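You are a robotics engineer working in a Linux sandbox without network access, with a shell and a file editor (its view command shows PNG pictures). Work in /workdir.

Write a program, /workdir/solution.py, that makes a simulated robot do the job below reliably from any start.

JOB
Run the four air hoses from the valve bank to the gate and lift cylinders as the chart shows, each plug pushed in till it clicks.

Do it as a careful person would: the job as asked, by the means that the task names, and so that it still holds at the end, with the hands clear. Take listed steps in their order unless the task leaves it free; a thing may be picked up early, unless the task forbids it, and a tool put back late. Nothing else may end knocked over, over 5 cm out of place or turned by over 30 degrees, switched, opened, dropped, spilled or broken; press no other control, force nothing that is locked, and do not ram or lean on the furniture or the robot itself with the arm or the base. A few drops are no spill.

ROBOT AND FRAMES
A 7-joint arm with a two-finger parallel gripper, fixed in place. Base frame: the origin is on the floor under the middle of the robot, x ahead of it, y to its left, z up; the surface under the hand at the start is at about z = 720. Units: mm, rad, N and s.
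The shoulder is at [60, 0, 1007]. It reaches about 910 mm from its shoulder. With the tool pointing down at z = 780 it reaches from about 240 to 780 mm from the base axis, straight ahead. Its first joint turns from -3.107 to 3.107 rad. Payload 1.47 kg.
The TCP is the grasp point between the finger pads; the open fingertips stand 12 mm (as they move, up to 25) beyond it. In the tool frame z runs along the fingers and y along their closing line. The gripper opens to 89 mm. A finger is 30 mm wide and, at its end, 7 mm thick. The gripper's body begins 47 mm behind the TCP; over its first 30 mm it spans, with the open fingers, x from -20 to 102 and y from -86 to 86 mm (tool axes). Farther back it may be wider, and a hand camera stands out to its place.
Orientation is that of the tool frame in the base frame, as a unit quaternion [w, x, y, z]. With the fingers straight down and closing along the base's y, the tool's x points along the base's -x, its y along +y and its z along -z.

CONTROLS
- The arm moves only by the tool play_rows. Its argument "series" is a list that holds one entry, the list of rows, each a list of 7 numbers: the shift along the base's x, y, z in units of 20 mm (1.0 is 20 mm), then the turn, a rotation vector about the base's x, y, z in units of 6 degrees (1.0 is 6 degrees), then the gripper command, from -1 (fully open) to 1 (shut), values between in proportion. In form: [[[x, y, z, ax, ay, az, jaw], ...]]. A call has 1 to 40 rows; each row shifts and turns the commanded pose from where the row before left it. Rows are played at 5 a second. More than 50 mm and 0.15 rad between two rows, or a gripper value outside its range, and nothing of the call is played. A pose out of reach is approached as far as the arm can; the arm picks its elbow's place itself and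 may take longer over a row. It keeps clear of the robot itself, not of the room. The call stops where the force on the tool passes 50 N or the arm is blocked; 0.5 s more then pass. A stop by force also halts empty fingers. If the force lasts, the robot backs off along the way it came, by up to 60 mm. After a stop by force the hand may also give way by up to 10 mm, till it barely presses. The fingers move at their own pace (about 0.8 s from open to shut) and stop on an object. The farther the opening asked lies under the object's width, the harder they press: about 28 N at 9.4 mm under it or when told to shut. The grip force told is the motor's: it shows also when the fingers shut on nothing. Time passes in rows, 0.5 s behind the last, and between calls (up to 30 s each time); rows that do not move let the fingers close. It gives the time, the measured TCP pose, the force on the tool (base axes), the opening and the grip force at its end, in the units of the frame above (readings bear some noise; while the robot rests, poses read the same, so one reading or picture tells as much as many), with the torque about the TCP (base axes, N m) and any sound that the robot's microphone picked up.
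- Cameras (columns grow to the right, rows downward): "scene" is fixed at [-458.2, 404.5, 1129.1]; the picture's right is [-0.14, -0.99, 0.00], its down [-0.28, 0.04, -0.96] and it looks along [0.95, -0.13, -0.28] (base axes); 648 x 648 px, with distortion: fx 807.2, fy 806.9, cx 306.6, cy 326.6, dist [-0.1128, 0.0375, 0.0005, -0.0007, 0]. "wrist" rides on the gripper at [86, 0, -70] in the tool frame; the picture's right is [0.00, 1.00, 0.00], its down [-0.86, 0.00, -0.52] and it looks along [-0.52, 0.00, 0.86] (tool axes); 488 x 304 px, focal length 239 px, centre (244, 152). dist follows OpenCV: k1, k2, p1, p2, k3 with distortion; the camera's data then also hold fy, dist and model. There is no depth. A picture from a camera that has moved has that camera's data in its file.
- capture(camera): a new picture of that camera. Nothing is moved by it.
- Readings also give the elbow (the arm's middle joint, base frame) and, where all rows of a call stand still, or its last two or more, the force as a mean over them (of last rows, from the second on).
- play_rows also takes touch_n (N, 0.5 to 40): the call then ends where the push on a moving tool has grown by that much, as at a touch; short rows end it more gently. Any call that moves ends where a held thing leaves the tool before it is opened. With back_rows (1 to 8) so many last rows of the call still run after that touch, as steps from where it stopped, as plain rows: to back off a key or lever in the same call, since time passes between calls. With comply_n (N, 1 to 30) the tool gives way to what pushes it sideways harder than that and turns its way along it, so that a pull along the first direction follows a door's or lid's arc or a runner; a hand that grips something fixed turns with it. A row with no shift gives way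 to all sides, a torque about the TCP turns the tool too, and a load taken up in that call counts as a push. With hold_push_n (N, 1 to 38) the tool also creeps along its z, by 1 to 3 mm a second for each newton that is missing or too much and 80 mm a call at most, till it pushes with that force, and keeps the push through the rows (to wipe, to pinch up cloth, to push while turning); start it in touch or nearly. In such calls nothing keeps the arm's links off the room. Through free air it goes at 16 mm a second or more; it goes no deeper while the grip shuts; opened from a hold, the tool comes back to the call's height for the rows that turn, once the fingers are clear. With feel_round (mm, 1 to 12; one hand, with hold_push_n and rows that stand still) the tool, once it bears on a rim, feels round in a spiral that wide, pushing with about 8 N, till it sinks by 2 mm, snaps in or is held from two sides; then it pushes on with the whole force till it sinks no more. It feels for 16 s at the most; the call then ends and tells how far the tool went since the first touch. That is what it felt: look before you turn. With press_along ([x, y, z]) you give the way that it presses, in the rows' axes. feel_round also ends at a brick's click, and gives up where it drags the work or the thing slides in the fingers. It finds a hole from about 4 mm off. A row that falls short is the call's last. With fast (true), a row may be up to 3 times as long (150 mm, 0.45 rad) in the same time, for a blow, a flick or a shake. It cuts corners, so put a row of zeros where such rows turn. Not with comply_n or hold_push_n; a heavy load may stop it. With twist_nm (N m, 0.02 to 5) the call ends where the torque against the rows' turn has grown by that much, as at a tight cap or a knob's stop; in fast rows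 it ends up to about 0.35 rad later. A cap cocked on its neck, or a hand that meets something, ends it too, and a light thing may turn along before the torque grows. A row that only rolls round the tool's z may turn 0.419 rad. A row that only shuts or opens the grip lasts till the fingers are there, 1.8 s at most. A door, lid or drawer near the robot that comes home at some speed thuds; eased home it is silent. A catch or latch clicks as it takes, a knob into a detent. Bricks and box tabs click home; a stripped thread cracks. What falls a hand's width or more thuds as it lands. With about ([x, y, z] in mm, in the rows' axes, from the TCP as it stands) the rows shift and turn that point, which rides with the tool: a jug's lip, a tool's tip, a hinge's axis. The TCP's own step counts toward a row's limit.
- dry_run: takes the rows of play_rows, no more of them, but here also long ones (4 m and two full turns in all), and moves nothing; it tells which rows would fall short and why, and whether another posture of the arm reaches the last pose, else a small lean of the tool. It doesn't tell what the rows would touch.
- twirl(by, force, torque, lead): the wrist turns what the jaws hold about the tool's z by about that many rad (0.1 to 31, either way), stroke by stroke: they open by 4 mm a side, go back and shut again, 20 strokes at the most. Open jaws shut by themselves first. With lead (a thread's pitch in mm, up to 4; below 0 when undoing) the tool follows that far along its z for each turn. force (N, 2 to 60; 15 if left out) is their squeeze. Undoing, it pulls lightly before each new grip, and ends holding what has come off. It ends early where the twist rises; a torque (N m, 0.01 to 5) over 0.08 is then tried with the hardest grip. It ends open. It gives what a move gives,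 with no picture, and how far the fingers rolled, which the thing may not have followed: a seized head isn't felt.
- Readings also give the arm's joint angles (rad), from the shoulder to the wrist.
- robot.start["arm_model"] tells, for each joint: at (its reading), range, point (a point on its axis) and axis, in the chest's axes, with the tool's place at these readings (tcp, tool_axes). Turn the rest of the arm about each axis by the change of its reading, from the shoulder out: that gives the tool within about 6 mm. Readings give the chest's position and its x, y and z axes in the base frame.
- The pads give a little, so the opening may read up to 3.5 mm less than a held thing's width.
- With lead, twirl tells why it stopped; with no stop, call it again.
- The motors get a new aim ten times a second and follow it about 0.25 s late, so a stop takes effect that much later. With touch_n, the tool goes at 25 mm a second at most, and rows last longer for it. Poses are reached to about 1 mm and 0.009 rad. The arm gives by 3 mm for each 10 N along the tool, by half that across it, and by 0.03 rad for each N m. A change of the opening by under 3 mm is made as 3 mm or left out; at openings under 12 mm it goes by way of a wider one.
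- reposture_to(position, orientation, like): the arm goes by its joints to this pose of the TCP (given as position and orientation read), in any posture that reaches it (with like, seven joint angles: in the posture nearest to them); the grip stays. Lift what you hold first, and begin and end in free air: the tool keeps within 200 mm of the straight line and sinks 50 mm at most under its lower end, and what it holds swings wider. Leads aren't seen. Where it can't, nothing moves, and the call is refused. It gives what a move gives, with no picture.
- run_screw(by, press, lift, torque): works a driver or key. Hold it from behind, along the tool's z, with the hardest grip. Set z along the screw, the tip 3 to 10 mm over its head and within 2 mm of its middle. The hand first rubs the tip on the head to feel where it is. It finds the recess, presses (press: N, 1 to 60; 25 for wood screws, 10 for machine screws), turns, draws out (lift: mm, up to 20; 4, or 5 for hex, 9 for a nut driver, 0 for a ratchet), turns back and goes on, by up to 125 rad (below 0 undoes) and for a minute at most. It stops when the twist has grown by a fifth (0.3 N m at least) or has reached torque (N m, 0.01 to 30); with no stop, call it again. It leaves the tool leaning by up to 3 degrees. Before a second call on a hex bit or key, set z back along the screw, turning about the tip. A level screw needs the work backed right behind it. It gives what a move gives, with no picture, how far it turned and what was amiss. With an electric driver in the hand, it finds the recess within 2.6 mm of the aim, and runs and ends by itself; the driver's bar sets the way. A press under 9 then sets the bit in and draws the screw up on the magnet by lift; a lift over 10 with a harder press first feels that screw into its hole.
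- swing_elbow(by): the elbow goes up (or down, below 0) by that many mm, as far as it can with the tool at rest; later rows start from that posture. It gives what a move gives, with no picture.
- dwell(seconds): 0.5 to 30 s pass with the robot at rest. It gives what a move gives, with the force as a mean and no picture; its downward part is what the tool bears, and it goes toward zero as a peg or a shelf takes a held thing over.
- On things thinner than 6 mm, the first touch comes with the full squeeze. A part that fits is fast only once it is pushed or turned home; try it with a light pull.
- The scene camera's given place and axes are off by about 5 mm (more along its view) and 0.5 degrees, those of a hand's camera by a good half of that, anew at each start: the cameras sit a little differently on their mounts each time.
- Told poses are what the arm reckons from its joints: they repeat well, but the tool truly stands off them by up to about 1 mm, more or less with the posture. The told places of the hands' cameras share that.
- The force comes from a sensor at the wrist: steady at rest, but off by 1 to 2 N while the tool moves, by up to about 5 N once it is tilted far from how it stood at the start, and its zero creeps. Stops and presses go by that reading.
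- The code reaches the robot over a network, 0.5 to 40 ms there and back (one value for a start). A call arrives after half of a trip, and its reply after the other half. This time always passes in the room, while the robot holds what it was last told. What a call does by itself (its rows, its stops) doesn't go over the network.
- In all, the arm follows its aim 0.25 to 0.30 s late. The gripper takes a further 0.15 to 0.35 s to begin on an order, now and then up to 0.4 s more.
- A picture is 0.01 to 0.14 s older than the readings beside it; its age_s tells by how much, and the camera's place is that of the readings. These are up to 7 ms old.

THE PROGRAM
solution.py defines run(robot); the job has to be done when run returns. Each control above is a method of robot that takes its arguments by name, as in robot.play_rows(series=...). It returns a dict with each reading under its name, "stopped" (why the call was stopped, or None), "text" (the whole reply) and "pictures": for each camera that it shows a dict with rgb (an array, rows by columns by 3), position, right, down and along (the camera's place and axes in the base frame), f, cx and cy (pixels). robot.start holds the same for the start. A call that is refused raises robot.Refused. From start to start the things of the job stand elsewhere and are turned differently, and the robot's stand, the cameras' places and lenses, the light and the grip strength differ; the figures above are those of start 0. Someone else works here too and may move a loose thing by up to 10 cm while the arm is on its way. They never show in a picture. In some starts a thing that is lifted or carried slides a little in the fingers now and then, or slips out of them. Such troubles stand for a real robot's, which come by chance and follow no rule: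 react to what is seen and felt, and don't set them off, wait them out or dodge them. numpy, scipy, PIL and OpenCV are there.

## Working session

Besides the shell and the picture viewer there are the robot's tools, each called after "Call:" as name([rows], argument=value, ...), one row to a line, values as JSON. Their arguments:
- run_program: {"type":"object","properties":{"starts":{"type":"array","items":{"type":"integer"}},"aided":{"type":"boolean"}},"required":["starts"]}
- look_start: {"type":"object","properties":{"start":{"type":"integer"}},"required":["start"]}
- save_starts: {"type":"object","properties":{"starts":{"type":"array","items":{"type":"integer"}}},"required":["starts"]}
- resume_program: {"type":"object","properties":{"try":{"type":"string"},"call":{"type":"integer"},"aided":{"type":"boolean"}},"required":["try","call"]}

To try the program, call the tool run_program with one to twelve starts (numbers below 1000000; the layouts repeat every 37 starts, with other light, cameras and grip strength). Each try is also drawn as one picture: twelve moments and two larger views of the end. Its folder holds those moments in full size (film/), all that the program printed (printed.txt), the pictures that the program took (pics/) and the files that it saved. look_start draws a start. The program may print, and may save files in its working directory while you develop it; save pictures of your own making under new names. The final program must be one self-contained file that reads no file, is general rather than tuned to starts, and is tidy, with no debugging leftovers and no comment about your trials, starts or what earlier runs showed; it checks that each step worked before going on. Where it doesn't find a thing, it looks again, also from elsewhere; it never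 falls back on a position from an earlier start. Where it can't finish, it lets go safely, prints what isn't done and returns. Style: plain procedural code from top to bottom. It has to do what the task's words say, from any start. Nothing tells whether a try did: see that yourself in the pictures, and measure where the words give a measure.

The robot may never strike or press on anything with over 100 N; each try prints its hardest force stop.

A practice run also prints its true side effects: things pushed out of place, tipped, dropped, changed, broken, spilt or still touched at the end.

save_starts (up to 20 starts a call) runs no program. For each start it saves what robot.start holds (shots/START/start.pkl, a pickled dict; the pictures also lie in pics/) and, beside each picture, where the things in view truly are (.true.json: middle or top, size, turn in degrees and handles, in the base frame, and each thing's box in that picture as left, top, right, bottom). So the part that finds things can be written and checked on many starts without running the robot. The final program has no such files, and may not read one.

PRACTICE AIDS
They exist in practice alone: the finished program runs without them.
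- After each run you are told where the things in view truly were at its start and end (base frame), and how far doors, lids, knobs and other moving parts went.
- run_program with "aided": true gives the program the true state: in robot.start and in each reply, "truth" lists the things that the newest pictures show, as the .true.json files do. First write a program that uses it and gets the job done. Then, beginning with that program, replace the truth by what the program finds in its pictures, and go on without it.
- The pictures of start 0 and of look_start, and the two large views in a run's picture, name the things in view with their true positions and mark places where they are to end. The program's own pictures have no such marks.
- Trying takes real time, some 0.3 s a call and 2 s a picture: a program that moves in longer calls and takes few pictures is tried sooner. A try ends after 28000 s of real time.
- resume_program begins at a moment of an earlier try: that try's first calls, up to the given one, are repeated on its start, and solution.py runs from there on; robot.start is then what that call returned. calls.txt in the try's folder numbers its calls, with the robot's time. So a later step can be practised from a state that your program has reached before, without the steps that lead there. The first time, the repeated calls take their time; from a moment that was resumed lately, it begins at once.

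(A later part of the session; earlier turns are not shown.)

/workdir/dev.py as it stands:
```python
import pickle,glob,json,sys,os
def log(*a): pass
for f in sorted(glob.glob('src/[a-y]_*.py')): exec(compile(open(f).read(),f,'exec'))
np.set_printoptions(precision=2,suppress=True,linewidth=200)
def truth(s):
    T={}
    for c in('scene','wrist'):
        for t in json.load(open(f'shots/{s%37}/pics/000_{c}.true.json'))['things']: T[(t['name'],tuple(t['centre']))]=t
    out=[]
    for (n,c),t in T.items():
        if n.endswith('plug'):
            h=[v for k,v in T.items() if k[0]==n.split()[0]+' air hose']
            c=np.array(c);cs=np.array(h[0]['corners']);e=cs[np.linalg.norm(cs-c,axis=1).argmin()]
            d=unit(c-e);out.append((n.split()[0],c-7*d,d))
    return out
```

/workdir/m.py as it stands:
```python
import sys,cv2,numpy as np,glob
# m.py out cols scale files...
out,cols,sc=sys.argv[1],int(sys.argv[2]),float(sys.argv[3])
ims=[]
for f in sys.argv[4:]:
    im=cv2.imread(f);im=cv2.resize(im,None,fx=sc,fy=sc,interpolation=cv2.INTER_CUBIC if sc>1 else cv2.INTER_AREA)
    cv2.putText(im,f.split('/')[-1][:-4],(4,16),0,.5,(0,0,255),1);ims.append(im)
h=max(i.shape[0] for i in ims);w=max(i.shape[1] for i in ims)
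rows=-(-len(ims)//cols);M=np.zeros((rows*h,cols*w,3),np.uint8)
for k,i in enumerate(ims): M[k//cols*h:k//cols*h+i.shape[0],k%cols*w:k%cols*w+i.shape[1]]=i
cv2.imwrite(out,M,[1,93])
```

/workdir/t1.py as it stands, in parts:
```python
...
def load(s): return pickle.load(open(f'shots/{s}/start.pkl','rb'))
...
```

```bash
cd /workdir && cat sumr.sh pan.py pick.py res.py build.sh ed.py && ./sumr.sh 020 | head -400
```

```text
#!/bin/bash
# summary of a run's logs
for d in runs/$1_*; do echo "## ${d#*start}: $(tail -1 $d/printed.txt | cut -c1-150) resets $(grep -c reset $d/log.txt)"; grep -h "===\|TROUBLE\|short\|heard [^s]" $d/log.txt | python3 -c "
import sys,re
o=[]
for l in sys.stdin:
    w=l.split()
    if w[0]=='===': o.append({'connect':'c','draw':'d','draw_further':'df'}.get(w[1],w[1])+w[2][0].upper()+w[4])
    elif w[0]=='TROUBLE': o.append('!'+re.sub(r'\bthe ','',' '.join(l.split('[')[0].split()[1:]))[:90]+'!')
    else: o.append('<'+' '.join(w)[:70]+'>')
print(' '.join(o))"; done
# pan.py out cols run[:from:to]... : top-down mosaics of each survey in a run
exec(open('dev.py').read())
from lib0 import loadpic
def load_run(run):
    pics=sorted(glob.glob(f'{run}/pics/*_wrist.png'),key=lambda f:int(os.path.basename(f).split('_')[0]))[1:]
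    sts=sorted(glob.glob(f'{run}/state*.pkl'),key=lambda f:int(os.path.basename(f)[5:-4]))
    last=pickle.load(open(sts[-1],'rb'))
    out=[]
    for p,s in zip(pics,sts):
        c=remounted(loadpic(p),last['mount']);c['st']=pickle.load(open(s,'rb'));c['name']=str(c['st']['calls']);c['file']=p;out.append(c)
    state.clear();state.update(last)
    return out
def mosaic(cams,res=2.5,u0=-620,u1=460):
    n,u=np.mgrid[290:-270:-res,u0:u1:res]
    P=row_to_base(np.stack([u,n,0*u+4],-1));best=np.full(u.shape,1e9);im=np.zeros(u.shape+(3,),np.uint8)
    for c in cams:
        px=project(c,P);d=np.hypot(*(P-c['position'])[...,:2].transpose(2,0,1))+1e9*~in_clear_view(px,1)
        w=cv2.remap(c['rgb'][:,:,::-1].copy(),px[...,0].astype('f4'),px[...,1].astype('f4'),cv2.INTER_LINEAR)
        m=d<best;im[m]=w[m];best=np.minimum(best,d)
    cv2.putText(im,cams[0]['name'],(4,14),0,.5,(0,0,255),1)
    return im
def surveys(cams):
    groups=[];prev=-9
    for i,c in enumerate(cams):
        if i>=6 and abs(c['position'][2]-1120)<6:
            if i==prev+1 and len(groups[-1])<6: groups[-1].append(c)
            else: groups.append([c])
            prev=i
    return groups
if __name__=='__main__':
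    ims=[]
    for run in sys.argv[3:]:
        run,*lim=run.split(':');groups=surveys(load_run(run))
        if lim: groups=[g for g in groups if int(lim[0])<=int(g[-1]['name'])+12 and int(g[0]['name'])<=int(lim[1])]
        for g in groups:
            im=mosaic(g);cv2.putText(im,run.split('start')[1],(60,14),0,.5,(0,255,255),1);ims.append(im)
    cols=int(sys.argv[2]);ims+=[ims[0]*0]*(-len(ims)%cols)
    cv2.imwrite(sys.argv[1],np.vstack([np.hstack(ims[i:i+cols]) for i in range(0,len(ims),cols)]))
# pick.py out cols scale run:call ... : wrist pictures taken at (or just before) these calls
import sys,glob,os,subprocess
fs=[]
for a in sys.argv[4:]:
    run,call=a.split(':');run='runs/'+run
    pics=sorted(glob.glob(f'{run}/pics/*_wrist.png'),key=lambda f:int(os.path.basename(f).split('_')[0]))[1:]
    sts=sorted(int(os.path.basename(f)[5:-4]) for f in glob.glob(f'{run}/state*.pkl'))
    fs.append([p for p,s in zip(pics,sts) if s<=int(call)][-1])
subprocess.run(['python3','m.py']+sys.argv[1:4]+fs)
# res.py run call bodyfile : solution.py that restores the state saved at that capture call and runs body(robot)
import sys,pickle,glob,base64
run,call,body=sys.argv[1],int(sys.argv[2]),sys.argv[3]
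f=[f for f in sorted(glob.glob(f'{run}/state*.pkl')) if int(f[-7:-4])<=call][-1]
st=pickle.load(open(f,'rb'));st['calls']=call
src=''.join(open(g).read() for g in sorted(glob.glob('src/[a-y]_*.py')))
src+=f'''

def run(robot):
    import base64,pickle
    state.clear();state.update(pickle.loads(base64.b64decode({base64.b64encode(pickle.dumps(st))!r})))
    state.setdefault("hoses",{{c:np.zeros((0,3)) for c in CHART}})
    note_reading(robot.dwell(seconds=.5))
'''+''.join('    '+l for l in open(body))+open('src/z_debug.py').read()
open('solution.py','w').write(src);compile(src,'s','exec');print(f)
#!/bin/bash
cd /workdir && cat src/[a-y]_*.py src/z_debug.py > solution.py && python3 -m pyflakes solution.py 2>/dev/null; python3 -c "compile(open('solution.py').read(),'s','exec')"
def sub(f,a,b):
    f='/workdir/src/'+f;s=open(f).read();assert s.count(a)==1,(f,a,s.count(a));open(f,'w').write(s.replace(a,b))
def fun(f,name,new):
    """replace top-level function (up to next top-level def/comment) by new text"""
    import re
    f='/workdir/src/'+f;s=open(f).read();i=s.index(f'def {name}(');m=re.search(r'\n\n\n(?=def |# -|$)|\n\n$',s[i:])
    j=i+m.end() if m else len(s)
    open(f,'w').write(s[:i]+(new.strip('\n')+'\n\n\n' if new else '')+s[j:])
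## 0: done 8 resets 9
cB19 cB52 dG89 cG112 !there is no room for fingers at green plug 187.5 116 None! dfG123 cG153 dfG182 lay_outG212 lay_outG248 !something is in way of green plug 409.9 257 stopped in row 9: force on tool changed by as ! cG272 dfG301 lay_outG331 lay_outG366 pull_clearG402 !grip on green hose is not clean 671.4 412 None! pull_clearG428 cG456 cG487 dR526 cR558 cR589 dY630 cY662 cY696
## 10: done 8 resets 18
dG21 cB48 cB81 cG112 !green plug is not seen well 182.6 116 None! dfG125 cG154 !there is no room for fingers at green plug 238.9 158 None! dfG173 lay_outG204 lay_outG238 cG274 cG302 dR341 cR378 cR408 dY448 cY482 cY514
## 17: done 8 resets 7
dG21 cB48 cB80 cG108 !something is in way of green plug 196.9 118 stopped in row 9: force on tool changed by as ! dfG127 cG158 cG189 dY228 cY258 cY291 lay_outR330 cR365 cR397
## 20: done 8 resets 4
cB19 cB54 !something is in way of blue plug 108.6 65 stopped in row 9: force on tool changed by as mu! dG76 cG99 cG127 cB158 dY192 cY222 cY255 pull_clearR291 lay_outR319 cR353 cR394
## 23: done 4 resets 44
dB21 cB45 cB79 cG115 cG145 dY187 cY223 !there is no room for fingers at yellow plug 354.6 227 None! cY244 !there is no room for fingers at yellow plug 381.8 248 None! cY265 !there is no room for fingers at yellow plug 406.0 269 None! cY286 !there is no room for fingers at yellow plug 431.7 290 None! dR307 cR341 dR383 <short [-462. -72.9 125. ] 27.0 [ 3. -0.1 -1. 2.5 0. 0.6 -0.7] None> cR420 !red plug is not seen well 633.2 424 None! cR439 !red plug is not seen well 656.3 443 None! cR458 !red plug is not seen well 678.8 462 None! lay_outR477 <heard thud 489> !hand fell 29 mm short (stopped in row 34: held thing left tool; commanded pose is now meas! cY507 !yellow plug is not where it was seen 748.7 511 None! cY528 !yellow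 plug is not where it was seen 775.5 532 None! lay_outR549 !red plug is not where it was seen 805.0 553 None! lay_outY582 !yellow plug is not where it was seen 854.4 588 None! dR605 !red plug is not seen well 880.6 609 None! lay_outR624 !red plug is not seen well 905.8 628 None! <heard thud, thud 630> dR643 !red plug is not seen well 929.2 647 None! pull_clearR662 !hand fell 11 mm short (out of reach) 965.7 673 None! pull_clearY702 !yellow hose lies clear nowhere 1004.3 702 None!
## 25: done 8 resets 6
dB20 cB46 cB75 cG106 cG134 dR172 cR202 !there is no room for fingers at red plug 321.1 206 None! cR219 !there is no room for fingers at red plug 341.4 223 None! cR238 !there is no room for fingers at red plug 366.1 242 None! dY255 cY290 start_overY328 <heard pop 337> cY361 !there is no room for fingers at yellow plug 562.4 365 None! cY378 !there is no room for fingers at yellow plug 585.6 382 None! dR395 cR430 cR458 cY495 lay_outY526 lay_outY568 cY602 cY635
## 29: done 8 resets 19
dG21 cB46 cB81 lay_outG130 cG158 cG191 dR230 cR267 cR306 <short [-463.6 102.1 116. ] 25.0 [ 1.9 1.4 1.4 0.4 -1.6 2. -0.1] None> <short [-463.6 102.1 116. ] 38.0 [ 1.9 1.2 0.8 0.5 -1. 1.9 -0.1] None> cR342 !there is no room for fingers at red plug 546.5 346 None! cR359 !there is no room for fingers at red plug 567.8 363 None! start_overR376 <heard pop 387> cR414 cR455 dY492 cY526 cY563
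## 3: done 8 resets 4
dG20 cB43 cB77 cG108 cG138 dR179 cR209 !something is in way of red plug 343.6 220 stopped in row 9: force on tool changed by as mu! cR235 !there is no room for fingers at red plug 366.4 239 None! cR254 !something is in way of red plug 403.0 263 stopped in row 9: force on tool changed by as mu! dY278 cY308 cY337 cY370 cR408 cR447 cR477
## 34: done 5 resets 7
dB20 cB45 dG76 cB99 !something is in way of blue plug 166.7 109 stopped in row 9: force on tool changed by as m! cB118 !something is in way of blue plug 195.5 129 stopped in row 9: force on tool changed by as m! cG138 !there is no room for fingers at green plug 211.7 142 None! dfG149 cB178 !something is in way of blue plug 277.2 187 stopped in row 9: force on tool changed by as m! start_overB202 <heard pop 210> dfB226 cB249 cG280 cG311 dfB346 lay_outB378 lay_outB410 !there is no room for fingers at blue plug 648.8 414 None! cB429 !there is no room for fingers at blue plug 673.9 433 None! dfB446 lay_outB475 lay_outB511 pull_clearB544 pull_clearB575 cB602 cB639 dR675 cR708
## 7: done 8 resets 3
dG19 cB44 cB77 cG109 cG140 dR181 cR211 cR245 dY283 cY315 cY349
## 8: done 8 resets 8
cB19 cB53 dG83 lay_outG112 cG139 dfG163 cG194 cG223 !green plug is not seen well 369.4 229 None! cG236 !green plug is not seen well 382.4 240 None! cG253 !green plug is not seen well 403.9 257 None! start_overG270 <heard pop 279> dfG301 lay_outG330 cG367 cG407 dR444 cR474 !something is in way of red plug 777.2 483 stopped in row 9: force on tool changed by as mu! cR498 !something is in way of red plug 809.1 508 stopped in row 9: force on tool changed by as mu! cR525 !something is in way of red plug 847.2 537 stopped in row 9: force on tool changed by as mu! dY552 cY582 cY613 cY645 cR682 cR718
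## 9: done 6 resets 15
cB19 cB49 dG80 cG103 cG134 dR173 cR205 cR239 dY281 cY314 !yellow plug is not seen well 505.8 318 None! cY333 !yellow plug is not where it was seen 530.9 337 None! cY350 !yellow plug is not where it was seen 551.3 354 None! cY369 !yellow plug is not where it was seen 573.6 373 None! lay_outY398 lay_outY434 <short [-200.5 172.4 121. ] 39.0 [ 1.3 0.7 -0.5 1.5 0. 1.1 1.7] stopped> <short [-200.5 172.4 121. ] 83.0 [ 1. 0.6 -0. 1.4 -0.3 1.2 1.9] stopped> !something is in way of hand 684.4 443 stopped in row 2: force on tool changed by as much a! cY456 !yellow plug is not where it was seen 706.9 460 None! cY475 !yellow plug is not where it was seen 732.8 479 None! <short [-233.6 -81.8 317.9] 30.0 [ 0.7 -0.5 0.3 2.4 0. 1.1 0.2] None> pull_clearY507 !yellow hose lies clear nowhere 776.0 511 None! pull_clearY536 !yellow hose lies clear nowhere 802.9 536 None! pull_clearY559 !yellow hose lies clear nowhere 826.3 559 None! pull_clearY584 !yellow hose lies clear nowhere 852.8 584 None! pull_clearY607 !yellow hose lies clear nowhere 876.3 607 None! pull_clearY632 !yellow hose lies clear nowhere 902.8 632 None! pull_clearY655 !yellow hose lies clear nowhere 926.3 655 None! pull_clearY680 !yellow hose lies clear nowhere 952.8 680 None! pull_clearY703 !yellow hose lies clear nowhere 975.9 703 None!
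```

```bash
cd /workdir && python3 pan.py /tmp/a.png 4 runs/020_start0:80:460 && python3 -c "
import cv2;print(cv2.imread('/tmp/a.png').shape)"
```

```text
(896, 1728, 3)
```

View /tmp/a.png

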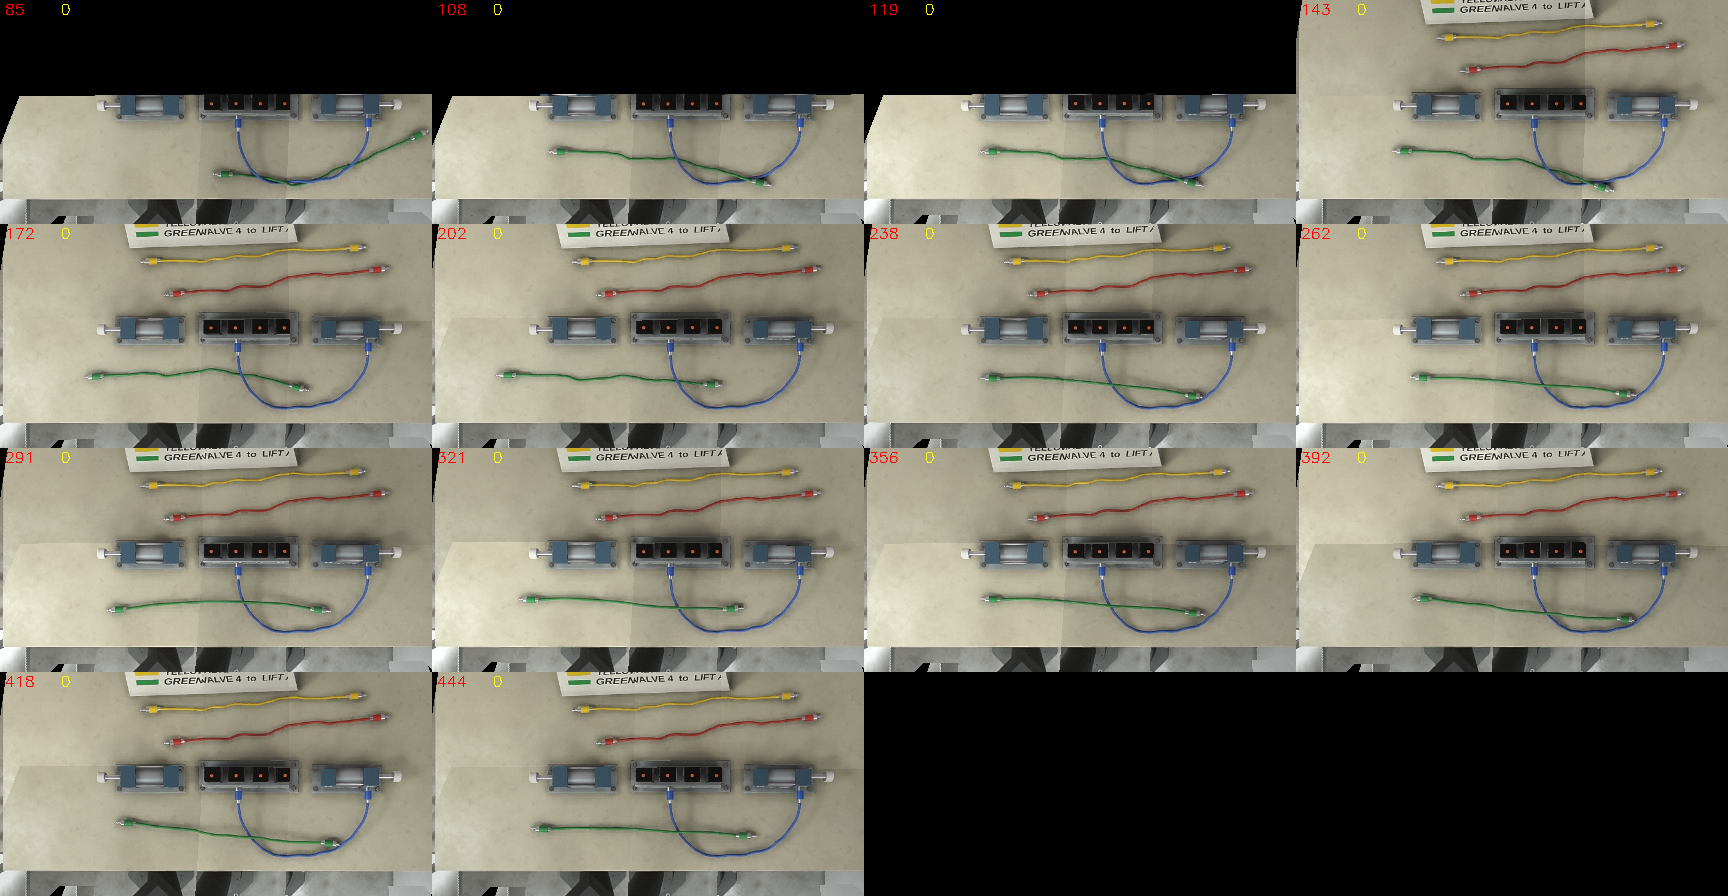

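```bash
cd /workdir && python3 pan.py /tmp/a.png 4 runs/020_start23:180:560 runs/020_start9:270:460 && python3 pick.py /tmp/b.png 4 1 020_start23:227 020_start25:206 020_start25:365 020_start3:216 020_start3:239 020_start8:480 020_start9:318 020_start9:337 020_start23:424 020_start34:106 020_start20:62 020_start8:229
```

```text
(no output)
```

View /tmp/a.png

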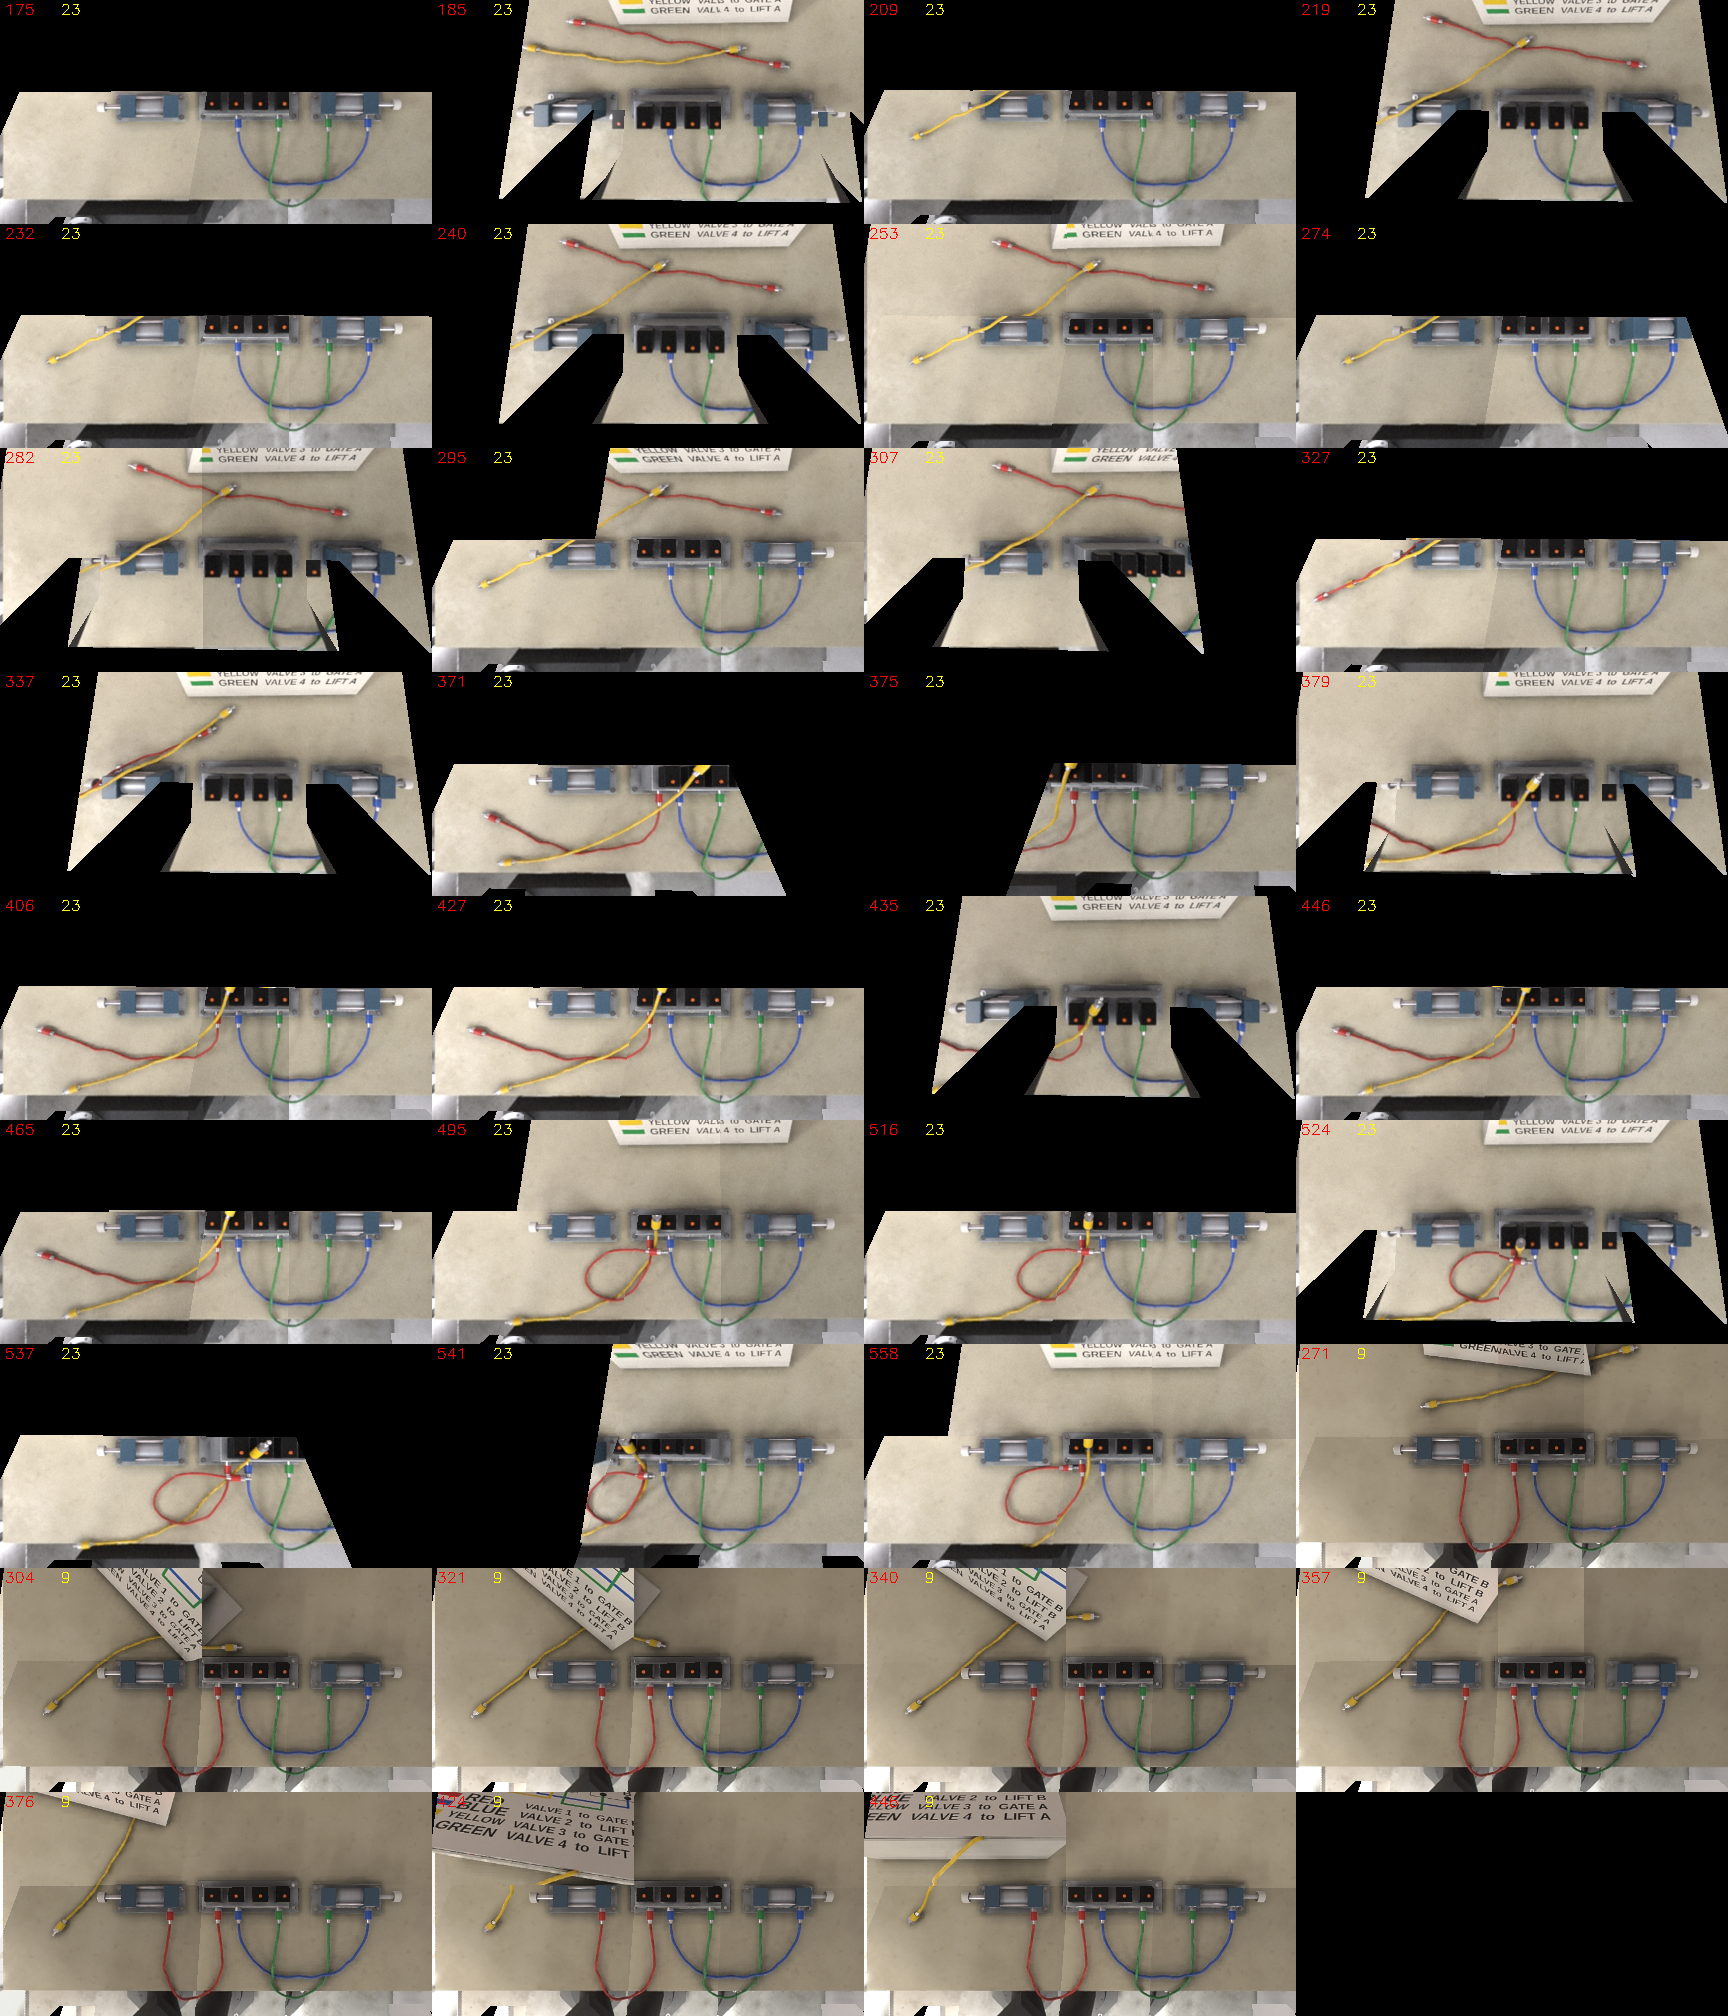

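View /tmp/b.png

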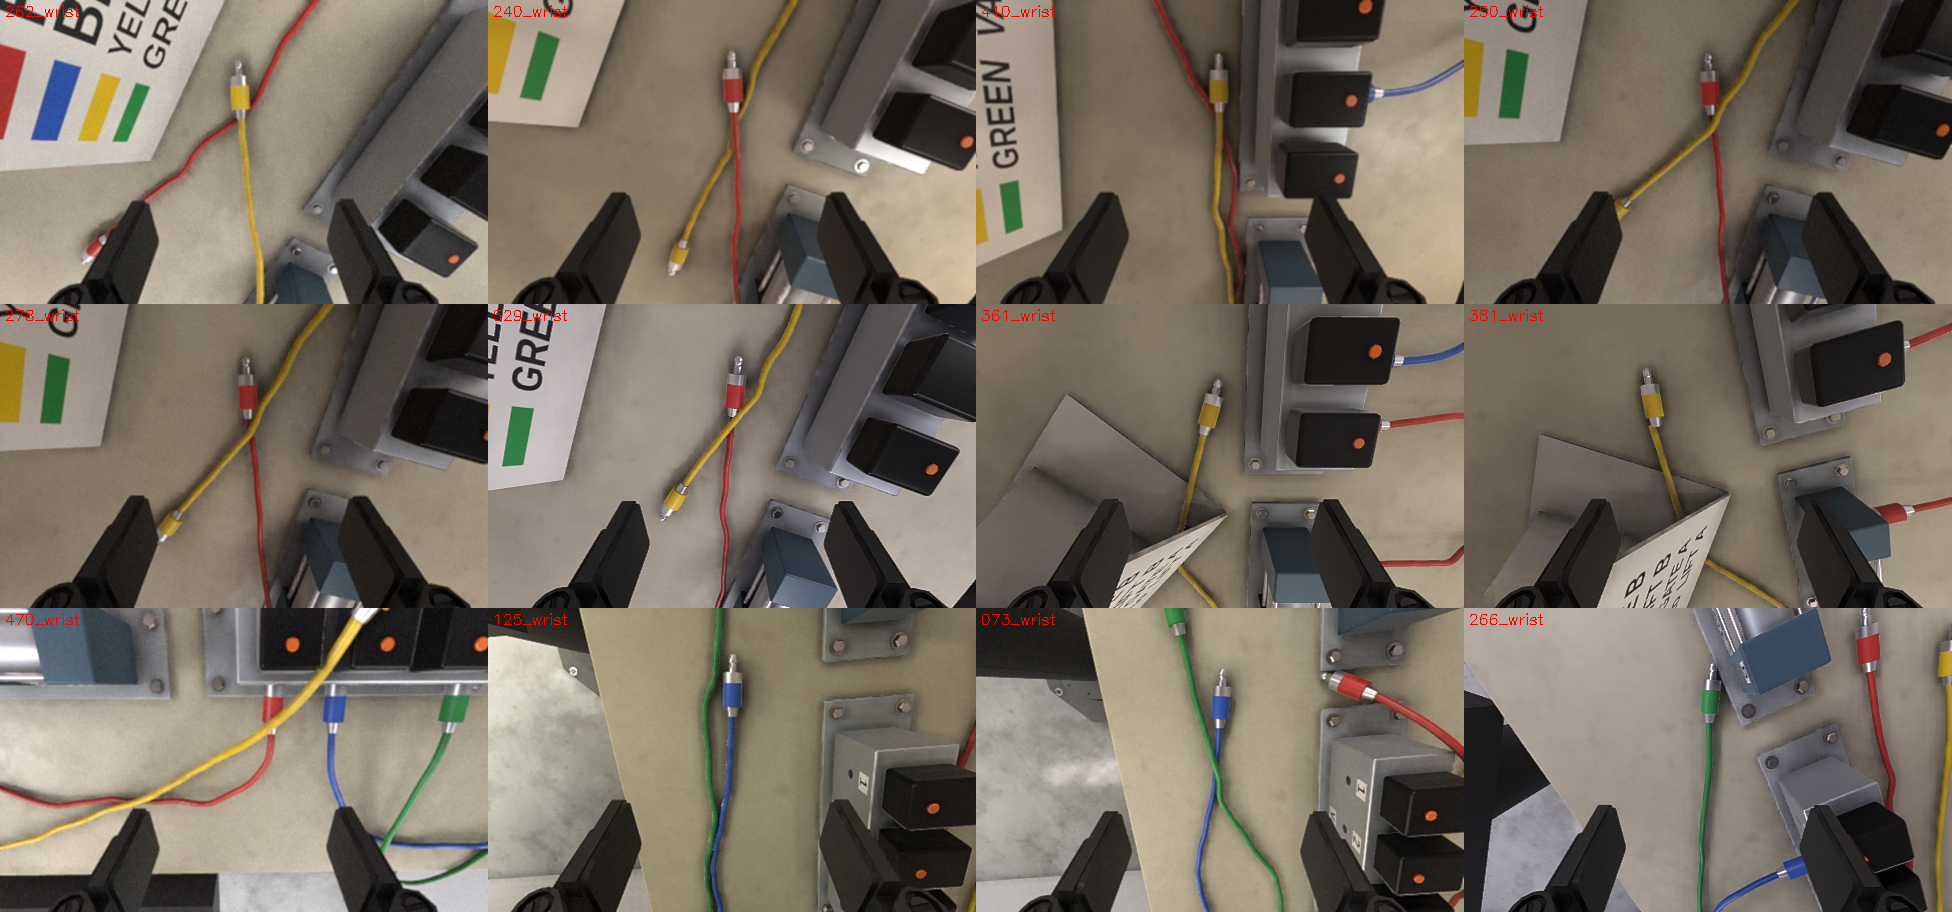

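```bash
cd /workdir && python3 pick.py /tmp/b.png 3 1.3 020_start9:273 020_start9:275 020_start9:277 020_start9:279 020_start9:285 020_start9:290 && ls runs/020_start9/ | head -5; ls runs/020_start9/film; cat runs/020_start9/printed.txt | tail -30 | cut -c1-600; python3 - <<'E'
import json
d=json.load(open('/workdir/shots/9/pics/000_scene.true.json')) if __import__('os').path.exists('/workdir/shots/9/pics/000_scene.true.json') else None
for t in (d if isinstance(d,list) else d.get('things',d)):
    if 'chart' in str(t).lower(): print(t)
E
```

```text
calls.txt
film
film.png
log.txt
pics
00_0s.png
01_48s.png
02_85s.png
03_120s.png
04_175s.png
05_248s.png
06_308s.png
07_429s.png
08_591s.png
09_731s.png
10_858s.png
11_984s.png
done 6
```

View /tmp/b.png

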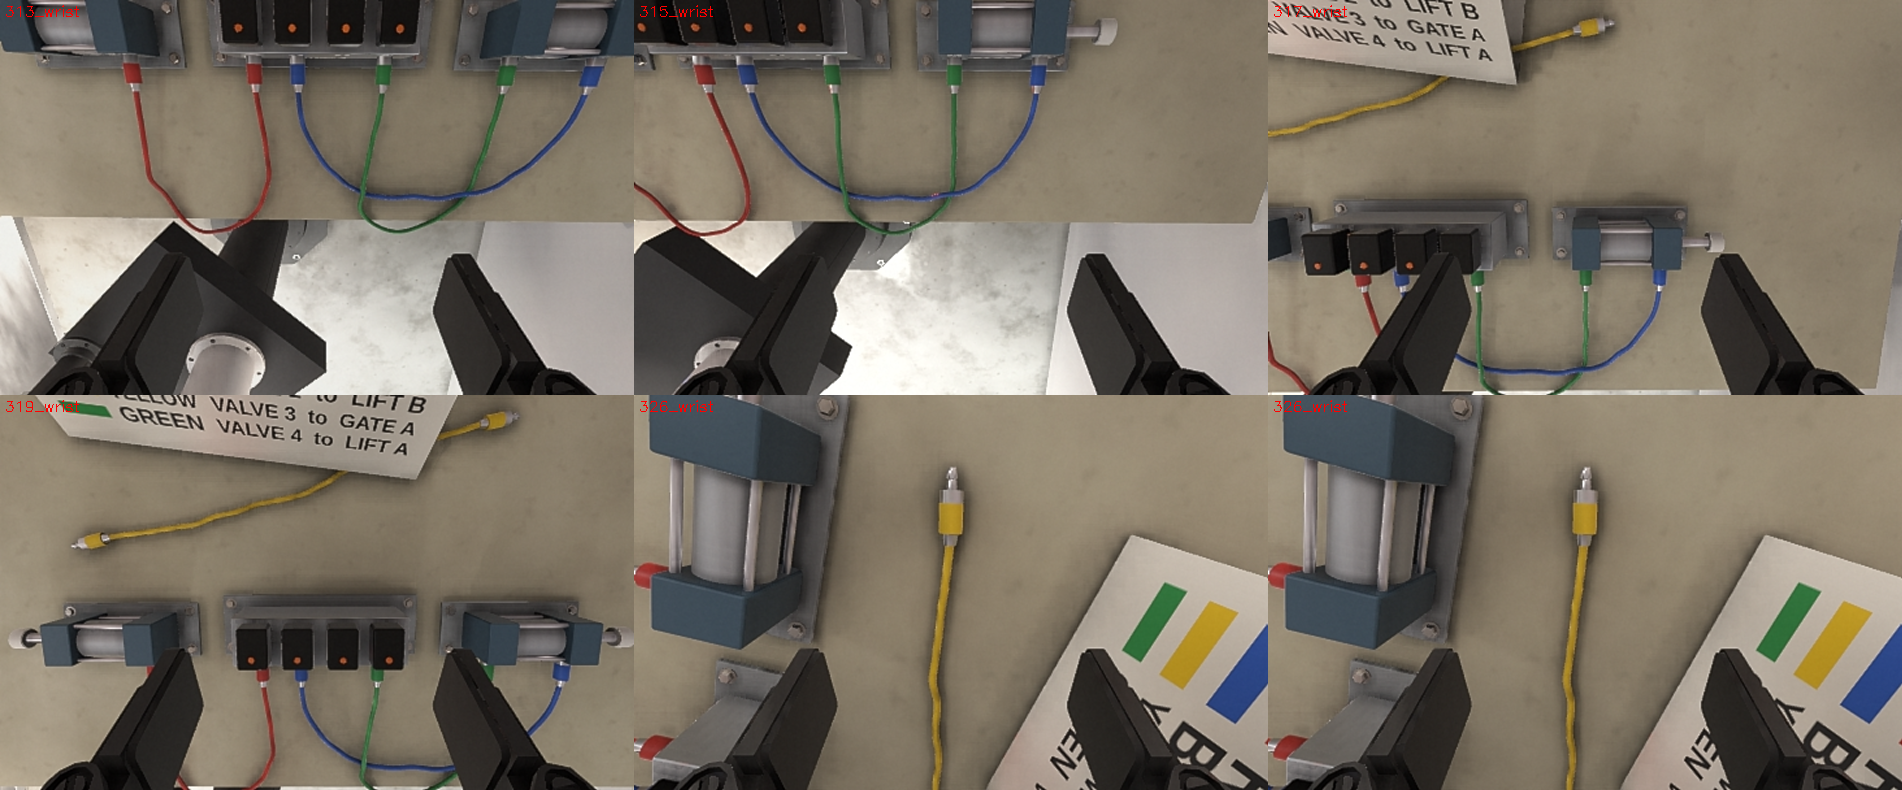

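```bash
cd /workdir && cat z.py; ls shots | tr '\n' ' '; ls shots/9/pics; python3 - <<'E'
import cv2,numpy as np,glob
def crop(f,x0,y0,x1,y1,s):
    im=cv2.imread(f)[y0:y1,x0:x1];return cv2.resize(im,None,fx=s,fy=s,interpolation=cv2.INTER_CUBIC)
R='runs/020_start9/pics/'
a=crop(R+'361_wrist.png',40,70,290,304,2.6);b=crop(R+'381_wrist.png',50,70,300,304,2.6);c=crop(R+'317_wrist.png',130,0,280,140,608/140)
c=cv2.resize(c,(c.shape[1],a.shape[0]))
cv2.imwrite('/tmp/a.png',np.hstack([a,b,c]))
E
python3 - <<'E'
import json
d=json.load(open('/workdir/shots/9/pics/000_scene.true.json'))
print(json.dumps(d)[:3000])
E
```

```text
import sys,cv2,numpy as np
# z.py out scale cols (file x0 y0 x1 y1)...
out,sc,cols=sys.argv[1],int(sys.argv[2]),int(sys.argv[3]);a=sys.argv[4:];ims=[]
for k in range(0,len(a),5):
    x0,y0,x1,y1=map(int,a[k+1:k+5])
    im=cv2.resize(cv2.imread(a[k])[y0:y1,x0:x1],None,fx=sc,fy=sc,interpolation=cv2.INTER_CUBIC)
    for x in range(-(-x0//20)*20,x1,20): cv2.putText(im,str(x),(int((x-x0+.5)*sc),12),0,.4,(0,0,255),1);cv2.line(im,(int((x-x0+.5)*sc),0),(int((x-x0+.5)*sc),18),(0,0,255))
    for y in range(-(-y0//20)*20,y1,20): cv2.putText(im,str(y),(0,int((y-y0+.5)*sc)-2),0,.4,(0,0,255),1);cv2.line(im,(0,int((y-y0+.5)*sc)),(18,int((y-y0+.5)*sc)),(0,0,255))
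    ims.append(im)
h=max(i.shape[0] for i in ims);w=max(i.shape[1] for i in ims)
rows=-(-len(ims)//cols);M=np.zeros((rows*h,cols*w,3),np.uint8)
for k,i in enumerate(ims): M[k//cols*h:k//cols*h+i.shape[0],k%cols*w:k%cols*w+i.shape[1]]=i
cv2.imwrite(out,M,[1,93])
0 1 10 11 12 13 14 15 16 17 18 19 2 20 21 22 23 24 25 26 27 28 29 3 30 31 32 33 34 35 36 4 5 6 7 8 9 000_scene.json
000_scene.png
000_scene.true.json
000_wrist.json
000_wrist.png
000_wrist.true.json
{"time_s": 0.0, "things": [{"name": "red air hose", "centre": [598.0, 244.0, 724.0], "corners": [[426.0, 404.0, 728.0], [426.0, 404.0, 728.0], [770.0, 84.0, 728.0], [770.0, 84.0, 728.0]], "top_z": 728.0, "box": [212, 179, 437, 327]}, {"name": "red hose plug", "centre": [409.0, 420.0, 728.0], "size": [16.0, 16.0, 50.0], "yaw": -169.0, "tilt": 90, "foot_top_z": [720.0, 736.0], "box": [188, 323, 214, 342]}, {"name": "red hose plug", "centre": [787.0, 68.0, 728.0], "size": [16.0, 16.0, 50.0], "yaw": -158.0, "tilt": 90, "foot_top_z": [720.0, 736.0], "box": [434, 165, 459, 183]}, {"name": "blue air hose", "centre": [343.0, 221.0, 724.0], "corners": [[222.0, 422.0, 728.0], [465.0, 20.0, 728.0], [465.0, 20.0, 728.0], [222.0, 422.0, 728.0]], "top_z": 728.0, "box": [171, 353, 440, 443]}, {"name": "blue hose plug", "centre": [210.0, 442.0, 728.0], "size": [16.0, 16.0, 50.0], "yaw": 58.0, "tilt": 90, "foot_top_z": [720.0, 736.0], "box": [142, 439, 172, 453]}, {"name": "blue hose plug", "centre": [477.0, 0.0, 728.0], "size": [16.0, 16.0, 50.0], "yaw": -159.0, "tilt": 90, "foot_top_z": [720.0, 736.0], "box": [438, 344, 467, 357]}, {"name": "yellow air hose", "centre": [605.0, 385.0, 727.0], "corners": [[403.0, 505.0, 728.0], [403.0, 505.0, 728.0], [812.0, 276.0, 731.0], [812.0, 276.0, 731.0]], "top_z": 733.0, "box": [151, 135, 336,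 326]}, {"name": "yellow hose plug", "centre": [383.0, 517.0, 728.0], "size": [16.0, 16.0, 50.0], "yaw": -121.0, "tilt": 90, "foot_top_z": [717.0, 739.0], "box": [130, 323, 154, 346]}, {"name": "yellow hose plug", "centre": [831.0, 264.0, 729.0], "size": [16.0, 16.0, 50.0], "yaw": 48.0, "tilt": 85, "foot_top_z": [716.0, 742.0], "box": [333, 118, 355, 138]}, {"name": "green air hose", "centre": [459.0, 95.0, 724.0], "corners": [[315.0, 280.0, 728.0], [603.0, -91.0, 728.0], [603.0, -91.0, 728.0], [315.0, 280.0, 728.0]], "top_z": 728.0, "box": [307, 290, 517, 391]}, {"name": "green hose plug", "centre": [301.0, 299.0, 728.0], "size": [16.0, 16.0, 50.0], "yaw": 175.0, "tilt": 90, "foot_top_z": [720.0, 736.0]}, {"name": "green hose plug", "centre": [617.0, -109.0, 728.0], "size": [16.0, 16.0, 50.0], "yaw": -162.0, "tilt": 90, "foot_top_z": [720.0, 736.0], "box": [515, 278, 543, 294]}]}
```

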